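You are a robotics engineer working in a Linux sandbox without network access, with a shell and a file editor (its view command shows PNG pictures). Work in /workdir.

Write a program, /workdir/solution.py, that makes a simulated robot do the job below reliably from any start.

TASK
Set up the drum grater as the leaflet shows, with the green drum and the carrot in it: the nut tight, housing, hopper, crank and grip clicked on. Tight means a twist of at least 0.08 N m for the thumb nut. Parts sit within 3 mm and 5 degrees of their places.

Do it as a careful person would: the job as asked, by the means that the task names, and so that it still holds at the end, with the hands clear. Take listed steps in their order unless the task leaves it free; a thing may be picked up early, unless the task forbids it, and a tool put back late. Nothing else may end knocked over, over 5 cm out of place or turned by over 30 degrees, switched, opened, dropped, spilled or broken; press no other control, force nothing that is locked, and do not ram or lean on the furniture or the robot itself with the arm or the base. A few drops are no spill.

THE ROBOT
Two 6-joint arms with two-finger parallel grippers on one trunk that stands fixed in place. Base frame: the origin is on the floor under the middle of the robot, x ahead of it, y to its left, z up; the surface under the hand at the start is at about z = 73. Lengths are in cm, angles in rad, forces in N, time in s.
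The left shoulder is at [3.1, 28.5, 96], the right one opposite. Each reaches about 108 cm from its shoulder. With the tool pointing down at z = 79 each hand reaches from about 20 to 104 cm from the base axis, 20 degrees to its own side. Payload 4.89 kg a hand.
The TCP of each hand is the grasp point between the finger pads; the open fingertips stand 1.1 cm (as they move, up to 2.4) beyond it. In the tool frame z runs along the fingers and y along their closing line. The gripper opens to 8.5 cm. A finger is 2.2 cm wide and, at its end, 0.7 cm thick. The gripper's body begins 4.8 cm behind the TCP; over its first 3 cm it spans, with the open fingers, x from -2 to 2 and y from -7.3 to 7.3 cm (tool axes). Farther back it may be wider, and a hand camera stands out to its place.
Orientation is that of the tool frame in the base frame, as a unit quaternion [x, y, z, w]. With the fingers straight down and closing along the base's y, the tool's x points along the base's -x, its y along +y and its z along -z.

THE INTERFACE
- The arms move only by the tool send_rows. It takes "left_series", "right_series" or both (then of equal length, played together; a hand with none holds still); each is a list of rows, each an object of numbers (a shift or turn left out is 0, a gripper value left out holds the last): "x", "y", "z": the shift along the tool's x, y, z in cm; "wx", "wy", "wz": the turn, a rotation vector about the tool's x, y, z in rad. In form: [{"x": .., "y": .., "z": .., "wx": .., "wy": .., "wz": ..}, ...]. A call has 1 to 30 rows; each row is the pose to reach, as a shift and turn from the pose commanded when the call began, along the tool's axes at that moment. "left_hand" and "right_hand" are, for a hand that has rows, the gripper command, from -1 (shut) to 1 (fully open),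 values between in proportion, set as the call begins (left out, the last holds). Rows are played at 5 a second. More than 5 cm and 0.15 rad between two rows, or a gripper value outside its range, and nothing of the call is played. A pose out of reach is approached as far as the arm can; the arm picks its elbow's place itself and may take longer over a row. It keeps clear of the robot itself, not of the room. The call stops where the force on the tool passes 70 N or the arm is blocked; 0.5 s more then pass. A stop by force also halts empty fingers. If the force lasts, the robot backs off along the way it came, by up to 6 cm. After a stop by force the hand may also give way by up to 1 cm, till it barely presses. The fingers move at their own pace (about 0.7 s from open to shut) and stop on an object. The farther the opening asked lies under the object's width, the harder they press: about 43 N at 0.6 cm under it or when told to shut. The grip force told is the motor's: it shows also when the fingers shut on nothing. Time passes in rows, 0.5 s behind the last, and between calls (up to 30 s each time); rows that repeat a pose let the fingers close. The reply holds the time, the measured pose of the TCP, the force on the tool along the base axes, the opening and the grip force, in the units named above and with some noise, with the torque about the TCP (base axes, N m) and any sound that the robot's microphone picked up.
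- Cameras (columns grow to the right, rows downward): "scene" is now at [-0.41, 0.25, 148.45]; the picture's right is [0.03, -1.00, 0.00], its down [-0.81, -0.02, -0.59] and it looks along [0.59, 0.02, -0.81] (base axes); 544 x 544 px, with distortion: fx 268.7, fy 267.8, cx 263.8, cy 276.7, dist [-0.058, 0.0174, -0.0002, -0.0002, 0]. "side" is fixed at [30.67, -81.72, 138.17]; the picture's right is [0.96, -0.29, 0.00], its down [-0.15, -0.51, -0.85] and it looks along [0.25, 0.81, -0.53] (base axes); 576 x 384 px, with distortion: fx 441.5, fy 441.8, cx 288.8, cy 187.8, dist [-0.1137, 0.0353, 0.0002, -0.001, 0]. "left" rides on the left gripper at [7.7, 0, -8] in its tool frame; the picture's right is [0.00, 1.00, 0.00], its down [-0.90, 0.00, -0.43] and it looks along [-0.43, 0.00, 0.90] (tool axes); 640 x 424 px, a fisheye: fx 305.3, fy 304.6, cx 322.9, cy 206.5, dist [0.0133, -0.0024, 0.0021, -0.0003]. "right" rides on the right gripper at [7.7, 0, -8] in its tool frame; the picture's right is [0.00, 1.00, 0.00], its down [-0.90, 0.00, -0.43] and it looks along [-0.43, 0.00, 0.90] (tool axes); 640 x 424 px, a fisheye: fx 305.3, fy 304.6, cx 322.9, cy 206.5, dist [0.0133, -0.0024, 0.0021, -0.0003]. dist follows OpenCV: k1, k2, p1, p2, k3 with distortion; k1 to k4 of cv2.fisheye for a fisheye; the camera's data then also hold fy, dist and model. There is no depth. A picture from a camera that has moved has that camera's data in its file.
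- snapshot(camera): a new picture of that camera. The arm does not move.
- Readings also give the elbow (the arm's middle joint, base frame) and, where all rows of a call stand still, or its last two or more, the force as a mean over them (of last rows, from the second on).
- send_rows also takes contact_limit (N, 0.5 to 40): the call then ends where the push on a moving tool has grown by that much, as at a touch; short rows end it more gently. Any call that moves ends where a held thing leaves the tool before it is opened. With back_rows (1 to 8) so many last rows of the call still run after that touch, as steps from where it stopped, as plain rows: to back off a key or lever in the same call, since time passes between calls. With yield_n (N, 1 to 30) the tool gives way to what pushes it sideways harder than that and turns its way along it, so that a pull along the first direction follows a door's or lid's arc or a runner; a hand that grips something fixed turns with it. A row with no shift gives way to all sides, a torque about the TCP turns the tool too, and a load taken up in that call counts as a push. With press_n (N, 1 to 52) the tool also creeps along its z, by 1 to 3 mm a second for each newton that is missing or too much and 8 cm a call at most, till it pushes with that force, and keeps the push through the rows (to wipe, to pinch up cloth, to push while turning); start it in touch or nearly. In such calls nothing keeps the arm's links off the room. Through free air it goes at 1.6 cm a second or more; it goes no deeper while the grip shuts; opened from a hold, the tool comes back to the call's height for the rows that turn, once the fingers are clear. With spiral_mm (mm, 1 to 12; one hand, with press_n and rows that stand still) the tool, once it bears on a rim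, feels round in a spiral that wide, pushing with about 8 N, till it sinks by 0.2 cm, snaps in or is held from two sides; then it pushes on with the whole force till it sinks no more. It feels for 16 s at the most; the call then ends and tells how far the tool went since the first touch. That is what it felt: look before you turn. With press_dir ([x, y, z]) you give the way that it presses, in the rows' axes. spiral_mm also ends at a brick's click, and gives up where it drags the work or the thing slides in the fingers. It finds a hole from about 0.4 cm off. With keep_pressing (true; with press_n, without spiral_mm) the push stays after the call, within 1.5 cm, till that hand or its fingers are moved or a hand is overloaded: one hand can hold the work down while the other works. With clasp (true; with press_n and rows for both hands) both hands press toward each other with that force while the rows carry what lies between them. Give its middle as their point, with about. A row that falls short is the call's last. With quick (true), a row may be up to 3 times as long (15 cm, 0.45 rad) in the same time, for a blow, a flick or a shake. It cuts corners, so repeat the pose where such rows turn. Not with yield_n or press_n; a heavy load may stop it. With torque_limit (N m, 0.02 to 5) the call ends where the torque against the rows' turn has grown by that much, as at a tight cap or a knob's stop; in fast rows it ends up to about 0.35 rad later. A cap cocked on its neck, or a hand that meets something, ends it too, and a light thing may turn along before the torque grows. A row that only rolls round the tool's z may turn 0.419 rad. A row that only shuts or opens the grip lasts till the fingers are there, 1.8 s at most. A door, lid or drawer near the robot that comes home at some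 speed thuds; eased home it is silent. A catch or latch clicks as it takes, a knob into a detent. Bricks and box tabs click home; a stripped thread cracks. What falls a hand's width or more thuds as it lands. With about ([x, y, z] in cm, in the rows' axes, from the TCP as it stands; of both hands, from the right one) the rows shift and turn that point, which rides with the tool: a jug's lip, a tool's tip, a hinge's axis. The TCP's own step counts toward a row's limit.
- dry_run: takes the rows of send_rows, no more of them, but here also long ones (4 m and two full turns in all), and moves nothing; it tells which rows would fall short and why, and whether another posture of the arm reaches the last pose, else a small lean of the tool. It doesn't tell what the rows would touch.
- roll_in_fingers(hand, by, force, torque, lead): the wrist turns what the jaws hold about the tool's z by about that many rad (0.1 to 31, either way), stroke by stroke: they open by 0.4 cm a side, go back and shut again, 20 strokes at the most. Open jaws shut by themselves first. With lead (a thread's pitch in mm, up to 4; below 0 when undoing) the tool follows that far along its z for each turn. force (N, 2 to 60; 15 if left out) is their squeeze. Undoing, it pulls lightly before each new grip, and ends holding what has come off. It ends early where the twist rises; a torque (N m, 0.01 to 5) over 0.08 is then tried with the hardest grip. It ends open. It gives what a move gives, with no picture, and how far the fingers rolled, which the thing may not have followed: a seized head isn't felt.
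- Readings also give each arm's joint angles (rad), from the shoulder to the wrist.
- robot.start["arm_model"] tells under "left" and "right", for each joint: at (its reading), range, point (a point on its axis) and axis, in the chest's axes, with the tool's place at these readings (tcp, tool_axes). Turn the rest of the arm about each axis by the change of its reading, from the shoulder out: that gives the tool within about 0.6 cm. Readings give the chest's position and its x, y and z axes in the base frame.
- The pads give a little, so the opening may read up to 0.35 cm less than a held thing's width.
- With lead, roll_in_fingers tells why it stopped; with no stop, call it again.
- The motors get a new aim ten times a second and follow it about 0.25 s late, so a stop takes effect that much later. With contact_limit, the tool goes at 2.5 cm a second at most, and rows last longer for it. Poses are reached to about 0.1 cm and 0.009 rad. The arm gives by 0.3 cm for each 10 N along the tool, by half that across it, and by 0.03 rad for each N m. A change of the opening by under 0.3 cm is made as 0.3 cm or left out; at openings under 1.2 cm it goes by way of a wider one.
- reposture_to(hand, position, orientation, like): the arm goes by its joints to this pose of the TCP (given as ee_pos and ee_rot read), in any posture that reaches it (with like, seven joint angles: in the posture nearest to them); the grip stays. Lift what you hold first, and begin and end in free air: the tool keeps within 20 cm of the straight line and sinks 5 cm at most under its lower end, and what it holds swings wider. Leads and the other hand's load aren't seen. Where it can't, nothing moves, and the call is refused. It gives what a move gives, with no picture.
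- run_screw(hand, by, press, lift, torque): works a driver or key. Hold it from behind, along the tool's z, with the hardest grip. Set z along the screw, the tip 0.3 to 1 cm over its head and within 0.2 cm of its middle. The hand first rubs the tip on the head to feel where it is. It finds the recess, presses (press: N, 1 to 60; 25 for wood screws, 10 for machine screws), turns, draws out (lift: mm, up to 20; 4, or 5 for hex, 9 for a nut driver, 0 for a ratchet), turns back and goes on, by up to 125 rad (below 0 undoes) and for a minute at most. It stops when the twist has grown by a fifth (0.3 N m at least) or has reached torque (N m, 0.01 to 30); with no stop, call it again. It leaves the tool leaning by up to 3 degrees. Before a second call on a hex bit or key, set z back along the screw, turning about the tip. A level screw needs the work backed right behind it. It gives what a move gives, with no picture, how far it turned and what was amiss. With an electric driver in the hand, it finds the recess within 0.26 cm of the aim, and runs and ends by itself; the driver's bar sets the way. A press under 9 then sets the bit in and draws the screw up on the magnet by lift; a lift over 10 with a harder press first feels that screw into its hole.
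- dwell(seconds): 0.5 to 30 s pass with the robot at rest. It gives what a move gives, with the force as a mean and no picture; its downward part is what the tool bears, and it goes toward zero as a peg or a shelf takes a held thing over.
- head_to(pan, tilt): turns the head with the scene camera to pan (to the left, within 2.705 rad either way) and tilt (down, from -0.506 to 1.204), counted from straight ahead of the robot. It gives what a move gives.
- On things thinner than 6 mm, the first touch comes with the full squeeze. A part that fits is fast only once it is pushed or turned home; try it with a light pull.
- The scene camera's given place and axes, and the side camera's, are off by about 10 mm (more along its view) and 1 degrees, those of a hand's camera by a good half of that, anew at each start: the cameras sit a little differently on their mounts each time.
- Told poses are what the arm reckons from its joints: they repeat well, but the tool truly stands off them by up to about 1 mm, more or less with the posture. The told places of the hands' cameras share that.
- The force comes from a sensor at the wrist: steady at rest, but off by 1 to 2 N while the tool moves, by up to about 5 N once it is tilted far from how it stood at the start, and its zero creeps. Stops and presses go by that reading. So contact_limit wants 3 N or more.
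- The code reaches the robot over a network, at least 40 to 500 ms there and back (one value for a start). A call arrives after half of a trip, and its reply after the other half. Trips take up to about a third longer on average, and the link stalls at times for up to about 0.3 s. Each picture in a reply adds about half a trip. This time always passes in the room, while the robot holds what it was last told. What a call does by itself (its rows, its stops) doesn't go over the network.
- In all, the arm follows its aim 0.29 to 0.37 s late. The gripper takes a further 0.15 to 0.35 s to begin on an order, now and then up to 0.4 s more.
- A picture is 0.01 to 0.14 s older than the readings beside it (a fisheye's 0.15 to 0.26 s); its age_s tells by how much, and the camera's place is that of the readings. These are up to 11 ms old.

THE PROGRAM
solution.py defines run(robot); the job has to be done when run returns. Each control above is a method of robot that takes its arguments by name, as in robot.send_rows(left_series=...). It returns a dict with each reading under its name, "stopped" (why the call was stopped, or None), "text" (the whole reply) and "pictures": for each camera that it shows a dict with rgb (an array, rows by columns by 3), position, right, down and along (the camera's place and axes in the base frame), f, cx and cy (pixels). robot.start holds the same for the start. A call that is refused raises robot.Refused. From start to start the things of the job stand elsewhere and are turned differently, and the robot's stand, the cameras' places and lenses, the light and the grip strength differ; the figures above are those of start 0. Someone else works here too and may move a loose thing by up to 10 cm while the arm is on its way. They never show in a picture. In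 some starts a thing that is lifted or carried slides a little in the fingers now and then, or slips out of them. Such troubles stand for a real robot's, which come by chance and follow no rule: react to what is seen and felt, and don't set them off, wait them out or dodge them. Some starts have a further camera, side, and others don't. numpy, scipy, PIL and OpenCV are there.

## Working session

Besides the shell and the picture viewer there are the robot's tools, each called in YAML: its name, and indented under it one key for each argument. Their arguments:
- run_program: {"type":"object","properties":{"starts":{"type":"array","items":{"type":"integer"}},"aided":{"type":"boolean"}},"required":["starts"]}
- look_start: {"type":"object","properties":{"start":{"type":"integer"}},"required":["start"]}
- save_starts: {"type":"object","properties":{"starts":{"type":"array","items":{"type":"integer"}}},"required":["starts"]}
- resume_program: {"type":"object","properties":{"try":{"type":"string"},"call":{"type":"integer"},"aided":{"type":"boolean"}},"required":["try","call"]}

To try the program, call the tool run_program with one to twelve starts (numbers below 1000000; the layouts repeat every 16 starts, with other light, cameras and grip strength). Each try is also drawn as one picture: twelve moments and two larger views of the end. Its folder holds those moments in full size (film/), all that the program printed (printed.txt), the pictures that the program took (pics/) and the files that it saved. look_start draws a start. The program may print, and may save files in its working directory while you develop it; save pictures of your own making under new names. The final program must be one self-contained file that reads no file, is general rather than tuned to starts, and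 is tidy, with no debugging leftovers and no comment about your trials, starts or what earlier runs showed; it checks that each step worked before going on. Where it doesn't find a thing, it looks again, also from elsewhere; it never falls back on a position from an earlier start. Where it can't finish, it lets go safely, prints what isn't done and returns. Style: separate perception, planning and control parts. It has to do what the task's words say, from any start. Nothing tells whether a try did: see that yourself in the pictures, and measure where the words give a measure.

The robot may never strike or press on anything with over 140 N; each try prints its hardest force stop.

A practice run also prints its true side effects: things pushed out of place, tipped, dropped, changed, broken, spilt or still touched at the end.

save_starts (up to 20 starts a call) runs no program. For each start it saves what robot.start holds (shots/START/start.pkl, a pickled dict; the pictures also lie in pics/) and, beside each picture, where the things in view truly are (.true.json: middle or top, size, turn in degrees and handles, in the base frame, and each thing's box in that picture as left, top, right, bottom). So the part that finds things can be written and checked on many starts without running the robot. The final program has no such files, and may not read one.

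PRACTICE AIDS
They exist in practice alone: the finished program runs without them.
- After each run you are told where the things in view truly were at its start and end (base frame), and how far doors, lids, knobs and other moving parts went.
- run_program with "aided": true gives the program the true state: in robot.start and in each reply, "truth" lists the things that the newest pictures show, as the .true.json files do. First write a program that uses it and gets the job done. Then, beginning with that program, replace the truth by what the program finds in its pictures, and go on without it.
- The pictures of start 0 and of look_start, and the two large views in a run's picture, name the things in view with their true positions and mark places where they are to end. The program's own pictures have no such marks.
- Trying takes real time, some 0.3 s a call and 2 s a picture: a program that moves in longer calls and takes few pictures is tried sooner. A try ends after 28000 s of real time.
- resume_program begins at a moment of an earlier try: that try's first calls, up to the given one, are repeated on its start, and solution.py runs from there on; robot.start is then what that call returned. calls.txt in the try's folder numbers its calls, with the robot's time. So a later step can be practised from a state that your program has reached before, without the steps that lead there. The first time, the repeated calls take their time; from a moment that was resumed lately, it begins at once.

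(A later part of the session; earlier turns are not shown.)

```bash
cd /workdir && cat src/60_control.py src/50_find.py dev/run_dev.py
```

```text
# ---------------------------------------------------------------- control

class Setback(Exception):
    """Something went otherwise than planned; the step may be tried again."""


GIVE = 0.03   # how far in cm an arm gives for each newton


class Body:
    """Drives the arms and keeps the world's record of them up to date."""

    def __init__(self, robot, world):
        self.robot, self.world = robot, world
        self.mounts = {hand: Mount() for hand in HANDS}
        self.reading = dict(robot.start)
        self.zeros = {hand: np.zeros((2, 3)) for hand in HANDS}
        self.sounds = ''
        self.popped = False   # whether a clip was heard to come undone
        self.note(robot.start)

    def listen(self, reply):
        heard = str(reply.get('heard') or '')
        self.sounds += heard
        self.popped = self.popped or 'pop' in heard
        return reply

    def note(self, reply):
        self.reading.update(self.listen(reply))
        for hand in HANDS:
            self.world.joints[hand] = np.array(self.reading[hand + '_joint angles'])[[0, 1, 3, 4, 5, 6]]
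            self.world.gaps[hand] = float(self.reading[hand + '_finger_gap'])
            self.world.tools[hand] = pose(Rotation.from_quat(self.reading[hand + '_ee_rot']).as_matrix(),
                                          self.reading[hand + '_ee_pos'])
        return reply

    def has_clicked(self):
        """Whether a click was heard since the last taring, other than that of a clip which had popped open."""
        return self.sounds.count('snap') > self.sounds.count('pop')

    def tool(self, hand):
        return self.world.tools[hand]

    def wrench(self, hand):
        """The force on a tool and the torque about its TCP, counted from the last taring."""
        return np.array([self.reading[hand + '_force'], self.reading[hand + '_wrist_torque']], float) - self.zeros[hand]

    def zero(self, hand):
        """Takes what a hand felt last for no load."""
        self.zeros[hand] += self.wrench(hand)

    def tare(self, *hands):
        """Rests to learn what the hands feel without a load, and begins to listen anew."""
        self.play_together({hand: [self.tool(hand)] * 3 for hand in hands})
        self.sounds = ''
        for hand in hands:
            self.zero(hand)

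    def twist(self, hand, axis, point):
        """The torque in N m that a hand feels about an axis through a point."""
        force, torque = self.wrench(hand)
        return float((torque + np.cross(self.tool(hand)[:3, 3] - point, force) / 100) @ axis)

    def play_together(self, series, **options):
        """Sends each hand's tool poses as rows; gives the reason if the robot stopped."""
        for first in range(0, max(map(len, series.values())), 30):
            for hand, poses in series.items():
                steps = inverse(self.tool(hand)) @ poses[first:first + 30]
                options[hand + '_series'] = [dict(zip(('x', 'y', 'z', 'wx', 'wy', 'wz'), map(float, [*T[:3, 3], *rotation_vector(T)])))
                                             for T in steps]
            try:
                reply = self.note(self.robot.send_rows(**options))
            except self.robot.Refused as refusal:
                raise Setback(f'a move was refused: {refusal}') from refusal
            if reply['stopped']:
                return reply['stopped']
        return None

    def play(self, hand, poses, opening=None, **options):
        if opening is not None:
            options[hand + '_hand'] = float(np.clip(2 * opening / WIDEST - 1, -1, 1))
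        return self.play_together({hand: poses}, **options)

    def line(self, hand, goal, pace=3.0, about=(0, 0, 0), **options):
        """Moves a point of the tool straight to where it is at the goal, by so many cm a row."""
        here = self.tool(hand)
        about = np.asarray(about, float)
        step = offset(here, goal, about)
        distance, angle = apart(here, goal)
        count = max(1, int(np.ceil(max(distance / pace, angle / min(0.13, 0.06 * pace)))))
        return self.play(hand, [shift(k * step[:3]) @ turn(k * step[3:], carry(here, about)) @ here
                                for k in np.minimum(1, np.arange(1, count + 2) / count)], **options)

    def back_off(self, hand, distance):
        """Draws an empty hand back along its fingers."""
        goal = self.tool(hand) @ shift(0, 0, -distance)
        if 'left the tool' in (self.line(hand, goal, 1.5) or ''):
            self.line(hand, goal, 1.5)

    def rest(self, hand, rows=1, opening=None, **options):
        """Stands still, for the fingers to move or for a steady force reading."""
        return self.play(hand, [self.tool(hand)] * rows, opening, **options)

    def travel(self, hand, goal, opening=None, margin=1.2):
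        """Takes the tool, and what it holds, to a pose by a free path."""
        world, arm = self.world, self.world.arms[hand]
        end = arm.solve(goal)[0]
        if np.isnan(end).any():
            raise Setback('out of reach')
        space, gap, load = Space(world, hand), max(world.gaps[hand], opening or 0), world.held[hand]
        path = plan_path(space, world.joints[hand], end, gap, load, margin)
        if path is None and space.clearance(world.joints[hand], gap, load)[0] < 0.6:
            self.line(hand, roomiest_way(space, self.tool(hand), world.gaps[hand], load), 0.5, contact_limit=6)
            path = plan_path(space, world.joints[hand], end, gap, load, margin)
        if path is None:
            world.balked.append((hand, goal))
            raise Setback('no free path')
        q = np.concatenate([joint_line(arm, a, b) for a, b in zip([world.joints[hand]] + path, path)] + [[end]])
        stopped = self.play(hand, arm.forward(q)[0], opening)
        if stopped:
            raise Setback(stopped)
        distance, angle = apart(self.tool(hand), goal)
        if distance > 0.25 or angle > 0.012:
            self.line(hand, goal)
            distance, angle = apart(self.tool(hand), goal)
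        if distance > 1.0 or angle > 0.06:
            world.balked.append((hand, goal))
            raise Setback('the arm fell short')

    def park(self, hand):
        """Takes an empty hand to its own side, out of the other's way."""
        if not self.world.busy(hand) and apart(self.tool(hand), PARKED[hand])[0] > 2:
            self.travel(hand, PARKED[hand])

    def pressing(self, hand, way, force):
        """The options of a call in which a hand keeps pushing along a direction."""
        return dict(press_n=force, press_dir=[float(c) for c in way @ self.tool(hand)[:3, :3]])

    def eased(self, hand, way):
        """The tool's pose, shifted so that it gives way to the force across a direction."""
        force = self.wrench(hand)[0]
        return shift(np.clip(GIVE * (force - way * (force @ way)), -0.2, 0.2)) @ self.tool(hand)

    def press(self, hand, way, force, rows=5, **options):
        """Pushes along a direction with a set force."""
        return self.play(hand, [self.tool(hand)] * rows, **self.pressing(hand, way, force), **options)

    def touch(self, hand, way, distance):
        """Creeps along a direction until the tool meets something; tells whether it did."""
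        return bool(self.line(hand, shift(way * distance) @ self.tool(hand), 0.06, contact_limit=3.5))

    def is_fast(self, hand, way):
        """Tries with a light pull whether the held part stays where it was put along a way, and leaves it in touch."""
        fast = self.line(hand, shift(-0.6 * way) @ self.tool(hand), 0.07, contact_limit=4)
        if not fast:
            self.line(hand, shift(0.7 * way) @ self.tool(hand), 0.15, contact_limit=4)
        self.press(hand, way, 1, 4)
        return bool(fast) and 'left the tool' not in fast

    def clasp(self, force, rows=5):
        """Presses both hands toward each other."""
        return self.play_together({hand: [self.tool(hand)] * rows for hand in HANDS}, press_n=force, clasp=True)

    def picture(self, hand):
        reply = self.listen(self.robot.snapshot(camera=hand))
        view = View(reply['pictures'][hand], self.mounts[hand], round(self.world.gaps[hand], 1))
        if self.world.board is not None:
            view.balance(board_points(self.world.board))
        return view


LOOSE_PARTS = ('housing', 'bowl', 'drum', 'spare drum', 'hopper', 'pusher', 'carrot', 'crank', 'nut', 'grip', 'bush')
SURE, LIKELY = 0.55, 0.4   # qualities of a fit
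UPRIGHT = stiffness(3.0, (0.002, 0.002, 1.0))


def ends_swapped(name, T):
    """The poses that a part may as well be said to have: either end of the carrot can be its top."""
    if name != 'carrot':
        return [T]
    return [P for P in (T, T @ turn(X * np.pi, SHAPES[name].centre)) if P[2, 2] > -0.5]


def plausible(world, name, T):
    """Whether a loose part could lie so: in its seat, or on the ground or its rack and not inside another thing."""
    if name in SEATS and SEATS[name].begun(world, T):
        return True
    shape = SHAPES[name]
    points = carry(T, shape.skin)
    heights = points[:, 2] - world.ground(points) - PLATE_TOP * (world.off_plate(points) < -0.3)
    if not -0.5 < np.percentile(heights, 1) < 0.6 + RESTING_ON.get(name, 0):
        return False
    centre = carry(T, shape.centre)
    if 'leaflet' in world.poses:
        x, y, z = carry(inverse(world.poses['leaflet']), centre)
        if abs(x) < 21 and y > 0.58 * z - 1.2:
            return False
    for other_shape, where in world.things([name, 'pot', 'leaflet'] + world.racks()):
        local = carry(inverse(where), np.vstack([centre, (points[::7] + centre) / 2]))
        if np.linalg.norm(local[0] - other_shape.centre) < other_shape.radius + shape.radius:
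            if np.mean(cKDTree(other_shape.skin).query(local)[0] < 0.45) > 0.25:
                return False
    return True


def work_spots(world, near=None, reach=0.0):
    """The middles of the tiles that cover the board and the table round it, or of those within reach of some points."""
    grid = itertools.product(np.arange(-51, 47, 6.0), np.arange(-24, 29, 6.0), (0,))
    spots = carry(world.board, np.array(list(grid), float))[:, :2]
    if near is None:
        return spots
    return spots[np.linalg.norm(spots[:, None] - np.array(near)[:, :2], axis=2).min(axis=1) < reach]


def locate(world, name, views, spots, tile=6.0, guesses=(), refuted=()):
    """The best (quality, pose) of a loose part around some spots, other than at poses that have proved false."""
    shape = SHAPES[name]
    blockers = world.blockers(name)

    def levels(spot):
        return world.levels(spot, tile / 2 + 0.7 * shape.radius)

    def ranked(poses):
        results = [(fit, ends_swapped(name, T)[0]) for fit, T in settle(name, poses, views, blockers)]
        return [(fit, T) for fit, T in results
                if plausible(world, name, T) and not any(alike(name, T, false, 2.0, 4.0) for false in refuted)]

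    rough = candidates(name, views, spots, tile, levels, count=10)
    found = ranked([*guesses, *rough])
    if not found or found[0][0] < SURE + 0.07:
        places = [carry(T, shape.centre)[:2] for T in [T for _, T in found[:2]] + rough[:4]]
        places = [p for i, p in enumerate(places) if all(np.linalg.norm(p - q) > 2 for q in places[:i])]
        found += ranked(candidates(name, views, places, 5.0, levels, anyhow=True, count=10))
    return max(found, key=lambda r: r[0], default=(0.0, None))


def locate_stand(views, level):
    """The best (quality, pose) of the stand, in views from cameras whose mounts are not yet known."""
    shape, results = SHAPES['stand'], []
    spots = list(itertools.product(range(36, 100, 12), range(-48, 49, 12)))
    for T in candidates('stand', views, spots, 12, lambda spot: [level], count=8):
        T = refine(shape, T, views, ROUGH, UPRIGHT, calibrate=True)
        results.append((quality(shape, T, views), T))
        for view in views:
            view.mount.error = np.eye(4)
    return max(results, key=lambda r: r[0], default=(0.0, None))


def relocate_stand(world, shape, views, blockers):
    """The best (quality, pose) of the stand after it has been shifted by up to a hand's width."""
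    guesses = candidates('stand', views, work_spots(world, [carry(world.stand, SHAPES['stand'].centre)], 14), 6.0,
                         lambda spot: [world.level])
    guesses += [world.stand @ shift(x, y, 0) for x, y in ((0, 0), (-2, 0), (2, 0), (0, -2), (0, 2))]
    fits = [refine(shape, T, views, ROUGH, stiffness((3, 3, 0.08), (0.002, 0.002, 1.0)), blockers)
            for T in guesses if apart(T, world.stand)[1] < 45 * DEG]
    return max(((quality(shape, T, views, blockers), T) for T in fits), key=lambda r: r[0])


def locate_leaflet(world, views):
    shape = SHAPES['leaflet']
    guesses = [world.board @ shift(x, y, -BOARD_THICK) @ turn(Z * a * DEG)
               for x in (-29, -24, -19) for y in (17, 20, 23, 26) for a in (-4, 4)]
    views = [v for v in views if v.shows(v.project(guesses[10][:3, 3] + np.outer(np.arange(-20, 21, 5), world.board[:3, 0]))).sum() > 4]
    fits = [refine(shape, T, views[:5], (12, 9, 6, 4, 3, 2, 1.5, 1), stiffness((9, 9, 0.1), (0.005, 0.005, 1))) for T in guesses]
    return max(((quality(shape, T, views), T) for T in fits), key=lambda r: r[0])


def measure_lying(world, name, T, views):
    """The exact pose of a loose part. One that is seen to stand about upright is taken to stand level."""
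    shape = SHAPES[name]
    blockers = in_the_way(world.blockers(name), views, carry(T, shape.centre), shape.radius)
    T = refine(shape, T, views, FINE, LOOSE, blockers)
    up = T[:3, 2] * np.sign(T[2, 2])
    if angle_between(up, Z) < 4 * DEG:
        T = refine(shape, turn(swing(up, Z), carry(T, shape.centre)) @ T, views, FINE[2:], UPRIGHT, blockers)
    return T


def slid_poses(name, lies, gap):
    """The poses in the tool frame to which a part can slide and turn between the pads while they stay this far apart."""
    skin = carry(lies, SHAPES[name].skin)
    skin = skin[np.abs(skin[:, 1]) < gap / 2 + 1.4]
    skin = skin[::1 + len(skin) // 700]
    steps, tip = np.arange(-3, 3.1, 0.3), fingertip(gap)
    shifts = np.array(list(itertools.product(steps, (0,), steps)))
    poses = []
    for angle in np.arange(-48, 49, 6) * DEG:
        turned = turn(Y * angle, Z * 1.5)
        x, y, z = (carry(turned, skin) + shifts[:, None]).transpose(2, 0, 1)
        pinched = (np.abs(x) < 1.1) & (z < tip) & (z > tip - 3.8)
        width = y.max(axis=1, where=pinched, initial=-9) - y.min(axis=1, where=pinched, initial=9)
        in_palm = ((np.abs(x) < 1.5) & (np.abs(y) < 2.3) & (z < -4.9)).any(axis=1)
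        poses += [shift(s) @ turned @ lies for s in shifts[(np.abs(width - gap) < 0.45) & ~in_palm]]
    return np.reshape(poses, (-1, 4, 4))


def slid_candidates(name, tool, lies, gap, views, count=8):
    """The likeliest poses of a part that has slid in the fingers."""
    shape, kept = SHAPES[name], []
    poses = tool @ slid_poses(name, lies, gap)
    if len(poses):
        scores = search(shape, views, poses[:, :3, :3], poses[:, :3, :3] @ shape.centre + poses[:, :3, 3], np.zeros((1, 3)), 0.3)
        for T in poses[np.argsort(-scores[:, 0])[:40 * count]]:
            if len(kept) < count and not any(alike(name, T, K, 0.55, 13 * DEG) for K in kept):
                kept.append(T)
    return kept


def rack_under(world, name):
    """The pose of the rack that a drum or the crank lies on."""
    T = world.poses[name]
    return pose(axes(Z, T[:3, 0] if name == 'crank' else np.cross(T[:3, 2], Z)), [*T[:2, 3], world.level])


# ---- development harness
import pickle,time,os,sys,traceback
from PIL import Image
np.set_printoptions(precision=3,suppress=True,linewidth=200)
LOG=open('log.txt','w'); _print=print; IMS=[]
def print(*a):
    LOG.write(' '.join(f'{x:.3f}' if isinstance(x,float) else str(x) for x in a)+'\n'); LOG.flush()
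def overlay(view,items,sz=240,pad=20):
    tr=[Trace(s,T,view,3,b) for s,T,b in items]
    px=np.concatenate([t.pixels for t in tr])
    if len(px)==0: return np.zeros((sz,sz,3),np.uint8)
    centre=(px.min(0)+px.max(0))/2; half=(px.max(0)-px.min(0)).max()/2+pad
    k=sz/(2*half); M=np.array([[k,0,sz/2-k*centre[0]],[0,k,sz/2-k*centre[1]]])
    im=cv2.warpAffine(view.rgb,M,(sz,sz),flags=cv2.INTER_CUBIC)
    for t in tr:
        g,f=t.match(1.0)
        for p,q in zip(t.pixels@M[:,:2].T+M[:,2],f):
            cv2.circle(im,(int(p[0]*16),int(p[1]*16)),14,(0,255,0) if q>.25 else (0,90,255),-1,cv2.LINE_AA,4)
    return im[::-1,::-1].copy()
class Proxy:
    def __init__(s,robot): s.r=robot; s.n=0; s.start=robot.start; s.Refused=robot.Refused; s.raw=[]
    def __getattr__(s,k):
        f=getattr(s.r,k)
        def call(**kw):
            if time.time()-T0>CAP: raise TimeoutError('cap')
            r=f(**kw); s.n+=1
            if k=='snapshot':
                s.raw.append((s.n,kw['camera'],r['pictures'][kw['camera']],W.gaps.get(kw['camera']))); print(f'  #{s.n} pic',kw['camera']); r.get('heard') and print('  # heard in snapshot',r['heard']); return r
            h='right' if ('right_series' in kw or kw.get('hand')=='right') else 'left'
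            opts={a:(np.round(b,2) if not isinstance(b,(str,bool)) else b) for a,b in kw.items() if 'series' not in a}
            R=W.stand[:3,:3] if 'stand' in W.poses else np.eye(3)
            rows=len(kw.get(h+'_series',[]))
            known={'t','stopped','text','pictures','chest position','chest axes','head pan, tilt','truth'}
            extra={a:b for a,b in r.items() if a not in known and not a.startswith(('left','right','stopped'))}
            print(f'  #{s.n} t{r["t"]:.0f} {k if k!="send_rows" else ""} {h[0]}{rows}',' '.join(f'{a}={b}' for a,b in opts.items()),'F',np.round(np.array(r[h+'_force'])@R,1),'M',np.round(np.array(r[h+'_wrist_torque'])@R,2),'gap',r[h+'_finger_gap'],'P',carry(inverse(W.board),np.array(r[h+'_ee_pos'])).round(2) if len(opts) and 'stand' in W.poses else '',('LF %s %s LP %s'%(np.round(np.array(r['left_force'])@R,1),np.round(np.array(r['left_wrist_torque'])@R,2),carry(inverse(W.board),np.array(r['left_ee_pos'])).round(2))) if W.steadying and len(opts) else '',(r['stopped'] or '').replace('the force on the tool changed by as much as was asked','TOUCH').split('; the commanded')[0],extra or '')
            if os.path.exists('/workdir/dev/TEXT') and ('spiral_mm' in opts or k!='send_rows'): print('     ',[l for l in r['text'].split('\n') if not l.startswith(('left','right','chest','head','t:'))])
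            return r
        return call
def hook(cls,name,after):
    f=getattr(cls,name)
    def g(self,*a,**k):
        before={n:W.where(n) for n in list(W.poses)+[h[0] for h in W.held.values() if h]}
        r=f(self,*a,**k); after(r,before,*a,**k); return r
    setattr(cls,name,g)
def show(label,name,views,before,q=None,pic=True):
    T=W.where(name); B=nearest_twin(name,before[name],T) if name in before else T; R=W.stand[:3,:3]
    d=offset(B,T,SHAPES[name].centre); bl=in_the_way(W.blockers(name),views,T[:3,3],SHAPES[name].radius+3)
    print(f' {label} {name} im{len(IMS)} q','%.2f'%(quality(SHAPES[name],T,views,bl) if q is None else q),'moved',(d[:3]@R).round(2),(d[3:]@R/DEG).round(1),'at',carry(inverse(W.board),T[:3,3]).round(2))
    for v in views if pic else []:
        im=overlay(v,[(SHAPES[name],T,bl)]); cv2.putText(im,f'{len(IMS)} {label} {name}',(3,14),0,.5,(255,255,0),1,cv2.LINE_AA); IMS.append(im)
hook(Scout,'examine',lambda r,b,hand,name:show('examine',name,r,b))
hook(Scout,'confirm',lambda r,b,name,views:show('confirm',name,views[-1:],b))
hook(Scout,'follow_held',lambda r,b,hand,views:show('held' if r else 'SLID',W.held[hand][0],views,b))
_fs=Scout.fit_slid
def fs(self,hand,views):
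    r=_fs(self,hand,views); CUR['views']=views; u=self.fit_unslid(hand,views); d=offset(self.gripped[hand],inverse(W.tools[hand])@r[1],carry(inverse(self.gripped[hand]),Z*1.5))
    print(' fit_slid',len(views),'views unslid %.2f slid %.2f'%(u[0],r[0]),'by',d[:3].round(2),(d[3:]/DEG).round(0),'gap',W.gaps[hand]); return r
Scout.fit_slid=fs
hook(Scout,'find_held',lambda r,b,hand:show('FOUND' if r else 'NOTFOUND',W.held[hand][0],CUR['views'],b))
hook(Scout,'measure_fitted',lambda r,b,name,views,sh,tu:show('fitted' if sh!=0.3 else 'seated',name,views[-1:] if sh!=0.3 else views,b,r,pic=sh==0.3 or name==CUR.get('base')))
hook(Scout,'measure_stand',lambda r,b,views:show('stand','stand',views[-1:],b,r,pic=CUR.get('base')=='stand'))
hook(Scout,'seated',lambda r,b,name,views:print(' SEATED',name,r,np.round(SEATS[name].miss(W,W.poses[name])*np.array([1,1,1/DEG]),2) if name in W.poses else 'lost'))
hook(Fitter,'advance',lambda r,b,hand,name,beyond:print(' advanced',name,'short',JOB.fitter.short_of(name)))
hook(Fitter,'slide_in',lambda r,b,hand,name:print(' slid in',name,r,'short',JOB.fitter.short_of(name)))
hook(Fitter,'push_harder',lambda r,b,hand,name,most:print(' CLICK',name,r,JOB.body.sounds,'grip force',JOB.body.reading['left_grasp_force'],JOB.body.reading['right_grasp_force']))
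hook(Fitter,'press_home',lambda r,b,name:print(' PRESSED HOME',name,r))
hook(Fitter,'squeeze_grip',lambda r,b:print(' SQUEEZED',r,JOB.body.sounds))
hook(Fitter,'screw_on',lambda r,b,hold,begun:print(' SCREWED',r,JOB.body.sounds,'short',JOB.fitter.short_of('nut')))
hook(Handler,'hand_over',lambda r,b,giver:print(' HANDED OVER by',giver,r))
hook(Scout,'hunt',lambda r,b,name:print(' HUNTED',name,carry(inverse(W.board),W.poses[name][:3,3]),W.poses[name][2,:3]))
hook(Scout,'review',lambda r,b,name,views:r and print(' REVIEW moved'))
hook(Handler,'pick',lambda r,b,name,hold,views:print(' picked',name,hold.hand,'tilt',hold.grasp.tilt,'w',hold.grasp.width,'open',hold.opening))
CUR={}; CAP=4200
def finish(proxy,body):
    pickle.dump(dict(raw=proxy.raw,mounts={h:m.error for h,m in body.mounts.items()}),open('raw.pkl','wb'))
    for k in range(0,len(IMS),40):
        ims=IMS[k:k+40]; S=np.zeros((240*-(-len(ims)//8),1920,3),np.uint8)
        for i,m in enumerate(ims): S[i//8*240:i//8*240+240,i%8*240:i%8*240+240]=m
        Image.fromarray(S).save(f'ov{k//40}.png')
def world_state(w): return dict(w.__dict__,arms={h:a.__dict__ for h,a in w.arms.items()})
def checkpoint(tag,proxy,body):
    print(f'== {tag} after call {proxy.n} real {time.time()-T0:.0f} cpu {time.process_time():.0f}')
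    pickle.dump(dict(world=world_state(W),mounts={h:m.error for h,m in body.mounts.items()},n=proxy.n),open(f'ck_{tag}.pkl','wb'))
def restore(path,proxy):
    D=pickle.load(open(path,'rb')); w=World.__new__(World); w.__dict__.update(D['world']); arms={}
    for h,d in w.arms.items(): arms[h]=Arm.__new__(Arm); arms[h].__dict__.update(d)
    w.arms=arms; w.__dict__.setdefault('balked',[])
    if 'board' not in w.__dict__:
        w.board=w.stand; w.level=w.board[2,3]; w.fitted=['stand','bowl','housing','drum']; w.poses['drum']=w.where('drum'); w.held['left']=None; w.steadying=True
    job=Job(proxy,w); proxy.n=D['n']
    for h in HANDS: job.body.mounts[h].error=D['mounts'][h]
    return job
_step=Job.step
def step(self,name):
    CUR['base']=SEATS[name].base; checkpoint(name,self.body.robot,self.body); _step(self,name)
Job.step=step
_init=Job.__init__
def init(self,robot,world=None):
    global W,JOB
    _init(self,robot,world); W=self.world; JOB=self
Job.__init__=init
_run=run
def run(robot):
    global T0
    proxy=Proxy(robot); T0=time.time()
    try:
        if not TODO: _run(proxy)
        else:
            job=restore(RESUME,proxy) if RESUME else Job(proxy)
            if not RESUME: job.prepare()
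            for name in TODO: job.step(name)
        checkpoint('end',proxy,JOB.body)
    except Exception:
        print(traceback.format_exc()); _print(traceback.format_exc()[-400:])
    finally:
        finish(proxy,JOB.body); _print('real',round(time.time()-T0),'cpu',round(time.process_time()))
```

```bash
cd /workdir && cat src/00_head.py src/12_parts.py src/24_fit.py
```

```text
"""Sets up the drum grater as its leaflet shows.

Parts of the program:
  shapes      the forms of the parts and of the gripper
  perception  finds the parts in the cameras' pictures by their edges and colours
  planning    arm kinematics, clearances, grasps and paths
  control     moves, grasps and force-guided insertions
  job         the leaflet's steps, each checked before the next

Lengths are in cm, angles in rad, forces in N. A pose is a 4x4 matrix.
"""
import copy
import functools
import itertools

import cv2
import numpy as np
from scipy.sparse.csgraph import dijkstra
from scipy.spatial import cKDTree
from scipy.spatial.transform import Rotation

X, Y, Z = np.eye(3)
DEG = np.pi / 180


def unit(v):
    v = np.asarray(v, float)
    return v / max(np.linalg.norm(v), 1e-12)


def pose(rotation=None, position=(0, 0, 0)):
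    T = np.eye(4)
    if rotation is not None:
        T[:3, :3] = rotation
    T[:3, 3] = position
    return T


def shift(x, y=None, z=None):
    return pose(None, x if y is None else (x, y, z))


def turn(vector, about=(0, 0, 0)):
    """The turn by a rotation vector about a point."""
    R = cv2.Rodrigues(np.asarray(vector, float))[0]
    return pose(R, np.asarray(about, float) - R @ about)


def inverse(T):
    return pose(T[:3, :3].T, -T[:3, :3].T @ T[:3, 3])


def carry(T, points):
    return points @ T[:3, :3].T + T[:3, 3]


def rotation_vector(T):
    return Rotation.from_matrix(T[:3, :3]).as_rotvec()


def axes(z, x):
    """The rotation with this z axis whose x axis lies nearest to x."""
    z = unit(z)
    x = unit(x - z * np.dot(x, z))
    return np.column_stack([x, np.cross(z, x), z])


def angle_between(a, b):
    return float(np.arccos(np.clip(np.dot(unit(a), unit(b)), -1, 1)))


def swing(a, b):
    """The rotation vector of the least turn that takes direction a to direction b."""
    return unit(np.cross(a, b)) * angle_between(a, b)


def apart(A, B):
    """The distance and the angle between two poses."""
    cosine = (np.sum(A[:3, :3] * B[:3, :3]) - 1) / 2
    return float(np.linalg.norm(A[:3, 3] - B[:3, 3])), float(np.arccos(np.clip(cosine, -1, 1)))


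RED, GREEN, YELLOW, ORANGE, BLACK, WOOD, PALE, CUT, ANY = range(9)


def block(a, b, bottom, top, colour, at=None):
    return Solid([(0, 0, bottom), (a, b, bottom), (a, b, top), (0, 0, top)], colour, at)


def sleeve(inner, outer, bottom, top, colour, at=None):
    return Solid([(*inner, bottom), (*outer, bottom), (*outer, top), (*inner, top), (*inner, bottom)], colour, at)


def drum_shape(colour):
    return Shape([
        sleeve((2.41,), (2.88,), 0, 1.2, colour),
        Solid([(0, 8.1), (2.5, 8.1), (2.5, 1.2), (2.59, 1.2), (2.59, 8.18), (0, 8.18)], ANY),
        Solid([(0, 8.18), (2.56, 8.18), (2.53, 8.7), (2.38, 8.8), (0.73, 8.8), (0.73, 10.6), (0, 10.6)], colour),
        block(0.5, 0.5, 10.6, 11.66, colour),
        Solid([(0, 11.66), (0.37, 11.66), (0.37, 12.68), (0.25, 12.8), (0, 12.8)], ANY, sides=16)], 0.25, 4)


def stand_shape():
    arc = np.linspace(0, np.pi / 2, 4)
    plate = ([(0, 0, 0.23)] + [(8.48 + 0.47 * np.sin(a), 4.99 + 0.47 * np.sin(a), 0.7 - 0.47 * np.cos(a)) for a in arc]
             + [(8.48 + 0.47 * np.cos(a), 4.99 + 0.47 * np.cos(a), 1.15 + 0.47 * np.sin(a)) for a in arc] + [(0, 0, 1.62)])
    return Shape([
        Solid(plate, RED, shift(-4.48, 0, 0)),
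        sleeve((3.3,), (3.65,), 1.62, 1.95, RED, shift(-7.48, 0, 0)),
        block(1.39, 1.29, 1.62, 6.97, RED),
        Solid([(0, 0, 6.97), (1.2, 0.79, 6.97), (1.2, 0.79, 8.58), (1.02, 0.61, 8.9), (0, 0, 8.9)], ANY)], 0.4)


ROUND = 24   # a turned part looks the same after any turn; this many of them are tried
SHAPES = {
    'stand': stand_shape(),
    'bowl': Shape([Solid([(0, 0), (3.09, 0), (3.67, 1.9), (4.5, 4.0), (4.22, 4.0), (2.79, 0.42), (0, 0.42)],
                         PALE, sides=48)], 0.4, ROUND),
    'housing': Shape([
        Solid([(2.7, -4.0), (3.02, -4.0), (3.02, 4.47), (1.24, 4.47), (1.24, 3.65), (2.7, 3.65), (2.7, -4.0)],
              RED, pose(axes(X, Y))),
        sleeve((1.7, 1.7), (1.98, 1.98), 2.15, 8.24, RED),
        sleeve((1.4, 0.98), (1.83, 1.4), -5.22, -2.7, RED, shift(0.48, 0, 0))], 0.3),
    'drum': drum_shape(GREEN),
    'spare drum': drum_shape(YELLOW),
    'bush': Shape([Solid([(0.79, 0), (1.15, 0), (1.15, 0.82), (1.59, 0.82), (1.59, 1.59), (0.79, 1.59), (0.79, 0)],
                         PALE)], 0.2, ROUND),
    'crank': Shape([
        sleeve((0.55, 0.55), (0.98, 0.98), 0, 1.19, PALE),
        block(3.1, 0.49, 0, 0.7, PALE, shift(4.08, 0, 0)),
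        Solid([(0, 0.7), (0.37, 0.7), (0.37, 2.58), (0.25, 2.78), (0, 2.78)], PALE, shift(6.4, 0, 0), 16)], 0.2),
    'nut': Shape([Solid([(0, 1.2), (0.4, 1.2), (0.4, 0), (1.36, 0), (1.42, 0.22), (1.42, 0.93), (1.3, 1.56),
                         (0, 1.75)], RED)], 0.2, ROUND),
    'grip': Shape([Solid([(0, 2.2), (0.45, 2.2), (0.54, 0), (0.83, 0), (1.03, 0.3), (1.02, 1.8), (1.1, 2.88),
                          (0.69, 3.52), (0, 3.52)], BLACK)], 0.2, ROUND),
    'hopper': Shape([Solid([(2.14, 2.14, 0), (2.34, 2.34, 0), (2.34, 2.34, 1.3), (2.9, 2.9, 3.57), (2.64, 2.64, 3.57),
                            (1.74, 1.74, 1.2), (2.14, 2.14, 1.2), (2.14, 2.14, 0)], PALE)], 0.3, 4),
    'carrot': Shape([Solid([(0, 0), (1.37, 0), (1.42, 0.28), (1.42, 3.3), (1.37, 3.58), (0, 3.58)],
                           [CUT, ORANGE, ORANGE, ORANGE, CUT])], 0.25, ROUND),
    'pusher': Shape([
        block(1.59, 1.59, 0, 6.1, WOOD),
        Solid([(0, 6.1), (0.8, 6.1), (0.8, 6.4), (1.25, 6.8), (1.31, 7.2), (1.32, 7.7), (1.18, 8.1), (0.76, 8.36),
               (0, 8.43)], WOOD, sides=24)], 0.3, 4),
    'drum rack': Shape([block(3.0, 0.45, 0, 2.5, WOOD, shift(0, y, 0)) for y in (2.7, 6.8)]),
    'crank rack': Shape([block(4.2, 0.4, 0, 0.8, WOOD, shift(3.1, 0, 0))]),
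    'pot': Shape([Solid([(0, 0), (12.3, 0), (12.3, 14), (15.6, 14), (15.6, 18), (12.3, 20), (3, 24.5), (0, 24.5)], ANY)], 1.5),
    'leaflet': Shape([block(21, 14.85, -0.1, 0.1, ANY, shift(0, 0, 0.6) @ turn(X * 60 * DEG) @ shift(0, 14.85, 0))], 1.0),
}

HOUSING_ON_STAND = shift(-0.48, 0, 12.2)
SHAPES['stand with housing'] = Shape(SHAPES['stand'].solids + [s.moved(HOUSING_ON_STAND) for s in SHAPES['housing'].solids], 0.35)

# The directions in a part that can point upward while it lies at rest, the usual ones first.
RESTS = {
    'stand': [Z],
    'bowl': [Z, -Z],
    'housing': [unit([0, 1, -0.123]), unit([0, -1, -0.123]), X, -X, Z, -Z],
    'drum': [X, unit([1, 1, 0]), Z], 'spare drum': [X, Z],
    'bush': [Z, -Z, X],
    'crank': [Z, unit([-0.08, 1, 0]), unit([-0.08, -1, 0]), unit([0.27, 0, -1])],
    'nut': [Z, -Z, X],
    'grip': [unit([1, 0, 0.03]), Z, -Z],
    'hopper': [Z, -Z, unit([1, 0, 0.155])],
    'carrot': [Z, X, -Z],
    'pusher': [Z, X],
}
RESTING_ON = {'drum': 1.1, 'spare drum': 1.1, 'crank': 0.8}   # how far their racks hold them off the board

BOARD_MIDDLE, BOARD_HALF, BOARD_THICK = np.array([-5.0, -4.5]), np.array([43.0, 18.0]), 1.2   # in the stand's frame
PLATE_MIDDLE, PLATE_HALF, PLATE_TOP = np.array([-4.48, 0]), np.array([8.95, 5.46]), 1.62
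WIDEST = 8.5


def fingertip(gap):
    """How far the fingertips stand beyond the TCP at this opening."""
    return float(np.sqrt(5.715 ** 2 - (gap / 2 - 0.49) ** 2) - 3.27)


@functools.lru_cache(maxsize=None)
def gripper_boxes(gap):
    """The gripper at an opening, as boxes (pose, half sizes) in the tool frame; the pads come first."""
    half, tip = gap / 2, fingertip(gap)

    def box(x, y, z):
        return shift(np.mean([x, y, z], axis=1)), np.ptp([x, y, z], axis=1) / 2

    def link(width, thick, a, b):
        a, b = np.array([0, *a]), np.array([0, *b])
        return pose(axes(b - a, X), (a + b) / 2), np.array([width, thick, np.linalg.norm(b - a) / 2 + 0.6 * thick])

    knee = (5.4 + 0.31 * half, -5.8 - 0.56 * half)
    finger = [box((-1.1, 1.1), (half, half + 0.75), (tip - 3.8, tip)),
              box((-0.95, 0.95), (half + 0.7, half + 1.35), (tip - 3.8, tip - 0.5)),
              link(1.95, 0.65, (1.27, -7.5), (half + 0.8, tip - 4.3)),
              link(1.4, 0.85, knee, (half + 2.3, tip - 4.5))]
    mirror = turn(Z * np.pi)
    return [b for T, size in finger for b in ((T, size), (mirror @ T, size))] + [
        box((-1.5, 1.5), (-2.3, 2.3), (-7.5, -4.7)),
        box((-1.9, 1.9), (-7.3, 7.3), (-9.7, -7.2)),
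        box((-3.4, 3.4), (-3.4, 3.4), (-14, -9.7)),
        box((-5.7, -3), (-1.7, 1.7), (-11.6, -7.9)),
        box((3.5, 7), (-1, 1), (-12.4, -10)),
        box((6.3, 9.9), (-1.9, 1.9), (-11.4, -8))]


@functools.lru_cache(maxsize=None)
def gripper_shape(gap):
    return Shape([block(a, b, -c, c, ANY, T) for T, (a, b, c) in gripper_boxes(gap)], 3.0)


BOX_CORNERS = np.array(list(itertools.product((-1, 1), repeat=3)), float)


def stiffness(shifts, turns, R=np.eye(3)):
    """The weight of a pose that is known within these spreads along and about the axes of R."""
    W = np.zeros((6, 6))
    W[:3, :3] = R @ np.diag(np.ones(3) / np.square(shifts)) @ R.T
    W[3:, 3:] = R @ np.diag(np.ones(3) / np.square(turns)) @ R.T
    return W


LOOSE = stiffness(3.0, 1.0)
ROUGH = (10, 8, 6, 5, 4, 3, 3, 2, 2, 1.5, 1.5, 1, 1, 1)   # by how many pixels edges may be off, step by step
COARSE, FINE = (5, 4, 3, 2.5, 2, 1.5, 1.2, 1, 1), (2.5, 2, 1.5, 1.2, 1, 1)


def offset(T, goal, point):
    """The shift of a point of the part, and the turn, that take pose T to the goal."""
    return np.concatenate([carry(goal, point) - carry(T, point), rotation_vector(goal @ inverse(T))])


def refine(shape, T, views, blurs=COARSE, prior=LOOSE, blockers=(), expected=None, calibrate=False, pivot=None):
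    """Moves a pose until the shape's edges lie on the edges in the views.

    The prior draws it to the expected pose. With calibrate, the cameras' mounts are fitted too."""
    expected = T if expected is None else expected
    pivot = shape.centre if pivot is None else pivot
    mounts = list({id(v.mount): v.mount for v in views}.values()) if calibrate else []
    size = 6 + 6 * len(mounts)
    for blur in blurs:
        centre = carry(T, pivot)
        H, g = np.zeros((size, size)), np.zeros(size)
        H[:6, :6], g[:6] = prior + stiffness(1.0, 0.3), prior @ offset(T, expected, pivot)
        for i, mount in enumerate(mounts):
            at = slice(6 + 6 * i, 12 + 6 * i)
            H[at, at] = stiffness((0.35, 0.35, 1.0), 0.008)
            g[at] = H[at, at] @ offset(mount.error, np.eye(4), np.zeros(3))
        for view in views:
            trace = Trace(shape, T, view, int(2.5 * blur + 1), blockers)
            gaps, fit = trace.match(blur)
            slopes = trace.slopes @ view.camera[:3, :3].T
            J = np.zeros((len(gaps), size))
            J[:, :6] = np.hstack([slopes, np.cross(trace.points - centre, slopes)])
            if calibrate:
                first = 6 + 6 * mounts.index(view.mount)
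                J[:, first:first + 6] = -np.hstack([trace.slopes, np.cross(trace.local, trace.slopes)])
            weights = trace.weights * fit / (2.5 * blur) ** 2
            H += J.T @ (J * weights[:, None])
            g += J.T @ (weights * gaps)
        step = np.linalg.solve(H, g)
        T = shift(step[:3]) @ turn(step[3:6], centre) @ T
        for i, mount in enumerate(mounts):
            mount.error = mount.error @ shift(step[6 + 6 * i:9 + 6 * i]) @ turn(step[9 + 6 * i:12 + 6 * i])
    return T


def quality(shape, T, views, blockers=()):
    """How well the views bear a pose out, from 0 to about 0.8; a true one gets 0.45 or more."""
    total, count = 0.0, 0.0
    for view in views:
        trace = Trace(shape, T, view, 3, blockers)
        if trace.share < 0.12:
            continue
        edges = np.average(trace.match(1.0)[1], weights=trace.weights + 1e-9)
        eye = view.camera[:3, 3]
        faces = shape.seen_faces(carry(inverse(T), eye))
        points = carry(T, shape.face_points[faces])
        keep = view.shows(view.project(points))
        for blocker, where in blockers:
            keep[keep] = ~blocker.hides(carry(inverse(where), eye), carry(inverse(where), points[keep]))
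        columns, rows = np.round(view.project(points[keep])).astype(int).T
        colours = shape.face_colours[faces[keep]]
        agree = view.colour_maps()[colours, rows, columns][colours != ANY]
        colour = (agree.sum() + 2) / (len(agree) + 2)
        total += trace.share * edges * min(1.0, colour / 0.8)
        count += trace.share
    return total / max(count, min(0.3 * len(views), 0.8), 1e-9)


def best_views(views, point, count):
    """The nearest views that show a point."""
    seen = [v for v in views if v.shows(v.project(point + 1.5 * np.array([X, -X, Y, -Y, 0 * X]))).sum() >= 3]
    return sorted(seen, key=lambda v: np.linalg.norm(v.camera[:3, 3] - point))[:count]


def search(shape, views, rotations, middles, offsets, step):
    """Scores for the shape in each rotation, with its middle at that one of middles plus each offset."""
    scores = np.zeros((len(rotations), len(offsets)), np.float32)
    middle = middles.mean(axis=0)
    for view in views:
        eye = view.camera[:3, 3]
        towards = np.einsum('kji,kj->ki', rotations, eye - middles)
        sketches = [shape.sketch(d) for d in (towards @ DIRECTIONS.T).argmax(axis=1)]
        edges, faces = (np.array(column) for column in zip(*sketches))

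        def seen_at(points):
            return view.project((points - shape.centre) @ rotations.transpose(0, 2, 1) + middles[:, None])

        height, width = view.usable.shape
        moves = np.round(view.project(middle + offsets) - view.project(middle)).astype(np.int32)

        def gather(maps, layers, pixels):
            pixels = np.round(np.clip(pixels, 0, [width - 1, height - 1])).astype(np.int32)
            starts = (layers.astype(np.int32) * height + pixels[..., 1]) * width + pixels[..., 0]
            total = np.zeros(scores.shape, np.float32)
            for column in starts.T:
                total += maps.take(column[:, None] + (moves[:, 1] * width + moves[:, 0]), mode='clip')
            return total / starts.shape[1]

        pixels = seen_at(shape.edge_points[edges])
        ways = seen_at(shape.edge_points[edges] + 0.01 * shape.edge_ways[edges]) - pixels
        bins = np.round(np.arctan2(ways[..., 1], ways[..., 0]) / (np.pi / 8)).astype(int) % 8
        spread = 0.5 * step * view.focal[0] / np.linalg.norm(eye - middle)
        maps = view.edge_maps(min((1, 2, 4, 7), key=lambda s: abs(s - spread)))
        colour = gather(view.colour_maps(), shape.face_colours[faces], seen_at(shape.face_points[faces]))
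        scores += gather(maps, bins, pixels) / 255 * np.minimum(1, 0.1 + colour)
    return scores / len(views)


def grid_step(shape):
    return float(np.clip(0.13 * shape.radius, 0.35, 1.5))


def attitudes(name, anyhow=False):
    """The rotations in which a part may lie: at rest with any heading, or propped up anyhow."""
    shape = SHAPES[name]
    fine = min(1.3 * grid_step(shape) / shape.radius, 20 * DEG)
    ups = RESTS[name]
    if anyhow:
        ups = sphere(int(4 * np.pi / (1.3 * fine) ** 2))
        if shape.folds == ROUND:
            ups = [np.array([np.sin(a), 0, np.cos(a)]) for a in np.linspace(0, np.pi, int(np.pi / fine) + 1)]
        elif shape.folds > 1:
            ups = ups[np.abs(np.arctan2(ups[:, 1], ups[:, 0])) <= np.pi / shape.folds]
    rotations = []
    for up in ups:
        sweep = 2 * np.pi / (shape.folds if abs(up[2]) > 0.999 else 1)
        level = turn(swing(up, Z) if up[2] > -0.999 else X * np.pi)[:3, :3]
        rotations += [turn(Z * a)[:3, :3] @ level for a in np.arange(0, sweep, fine * (1.3 if anyhow else 1))]
    return np.array(rotations)


def alike(name, A, B, distance, angle):
    """Whether two poses put a part in the same place, apart from turns that leave it looking the same."""
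    shape = SHAPES[name]
    if np.linalg.norm(carry(A, shape.centre) - carry(B, shape.centre)) > distance:
        return False
    return apart(A, nearest_twin(name, B, A))[1] < angle


def roll_to(T, like):
    """The turn about its own z axis that brings a pose nearest to another."""
    R = T[:3, :3].T @ like[:3, :3]
    return float(np.arctan2(R[1, 0] - R[0, 1], R[0, 0] + R[1, 1]))


def nearest_twin(name, T, like):
    """Of the poses that look like T, the one that is turned least from another pose."""
    folds, angle = SHAPES[name].folds, roll_to(T, like)
    return T @ turn(Z * (angle if folds == ROUND else np.round(angle * folds / (2 * np.pi)) * 2 * np.pi / folds))


def candidates(name, views, spots, tile, levels, anyhow=False, count=6):
    """The likeliest poses of a part on square tiles around the spots; levels gives the ground at a spot."""
    shape, rotations = SHAPES[name], attitudes(name, anyhow)
    step = grid_step(shape)
    line = np.arange(-tile / 2, tile / 2, step) + step / 2
    offsets = np.array([(x, y, 0) for x in line for y in line])
    rise = -((shape.corners - shape.centre) @ rotations[:, 2].T).min(axis=0)
    colour = shape.face_colours.min()
    found = []
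    for spot in spots:
        heights = levels(spot)
        near = best_views(views, np.array([*spot, heights[0] + np.median(rise)]), 3)
        if not near or not worth_searching(near[0], colour, np.array([*spot, heights[0] + 1]), tile + shape.radius):
            continue
        for height in heights + ([heights[0] + RESTING_ON[name]] if name in RESTING_ON else []):
            middles = np.column_stack([np.tile(spot, (len(rise), 1)), height + rise])
            scores = search(shape, near, rotations, middles, offsets, step)
            for k in np.argsort(-scores.max(axis=1))[:4]:
                middle = middles[k] + offsets[scores[k].argmax()]
                found.append((scores[k].max(), height, pose(rotations[k], middle - rotations[k] @ shape.centre)))
    kept = []
    for _, height, T in sorted(found, key=lambda f: -f[0])[:30 * count]:
        if len(kept) < count and not any(h == height and alike(name, T, K, 1.0 + step, 28 * DEG) for h, K in kept):
            kept.append((height, T))
    return [T for _, T in kept]


def worth_searching(view, colour, point, size):
    """Whether anything of this colour shows around a point."""
    column, row = view.project(point)
    reach = 0.7 * size * view.focal[0] / np.linalg.norm(view.camera[:3, 3] - point)
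    patch = view.colour_maps()[colour, max(0, int(row - reach)):max(0, int(row + reach)) + 1,
                               max(0, int(column - reach)):max(0, int(column + reach)) + 1]
    return patch.sum() > 12


def settle(name, guesses, views, blockers=(), prior=LOOSE):
    """Refines each guess; gives (quality, pose), the best first."""
    shape, results = SHAPES[name], []
    for T in guesses:
        near = best_views(views, carry(T, shape.centre), 4)
        around = in_the_way(blockers, near, carry(T, shape.centre), shape.radius)
        T = refine(shape, T, near, COARSE, prior, around)
        results.append((quality(shape, T, near, around), T))
    return sorted(results, key=lambda r: -r[0])


def in_the_way(blockers, views, point, radius):
    """The blockers that come near a line of sight to a point."""
    def near(shape, T, eye):
        centre = carry(T, shape.centre)
        share = np.clip((centre - eye) @ (point - eye) / np.sum((point - eye) ** 2), 0, 1)
        return np.linalg.norm(eye + share * (point - eye) - centre) < shape.radius + radius

    return [(shape, T) for shape, T in blockers if any(near(shape, T, v.camera[:3, 3]) for v in views)]


def board_points(board):
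    grid = np.array(list(itertools.product(np.linspace(-0.95, 0.95, 30), np.linspace(-0.9, 0.9, 14), (0,))))
    return carry(board, grid * [*BOARD_HALF, 0] + [*BOARD_MIDDLE, 0])
```

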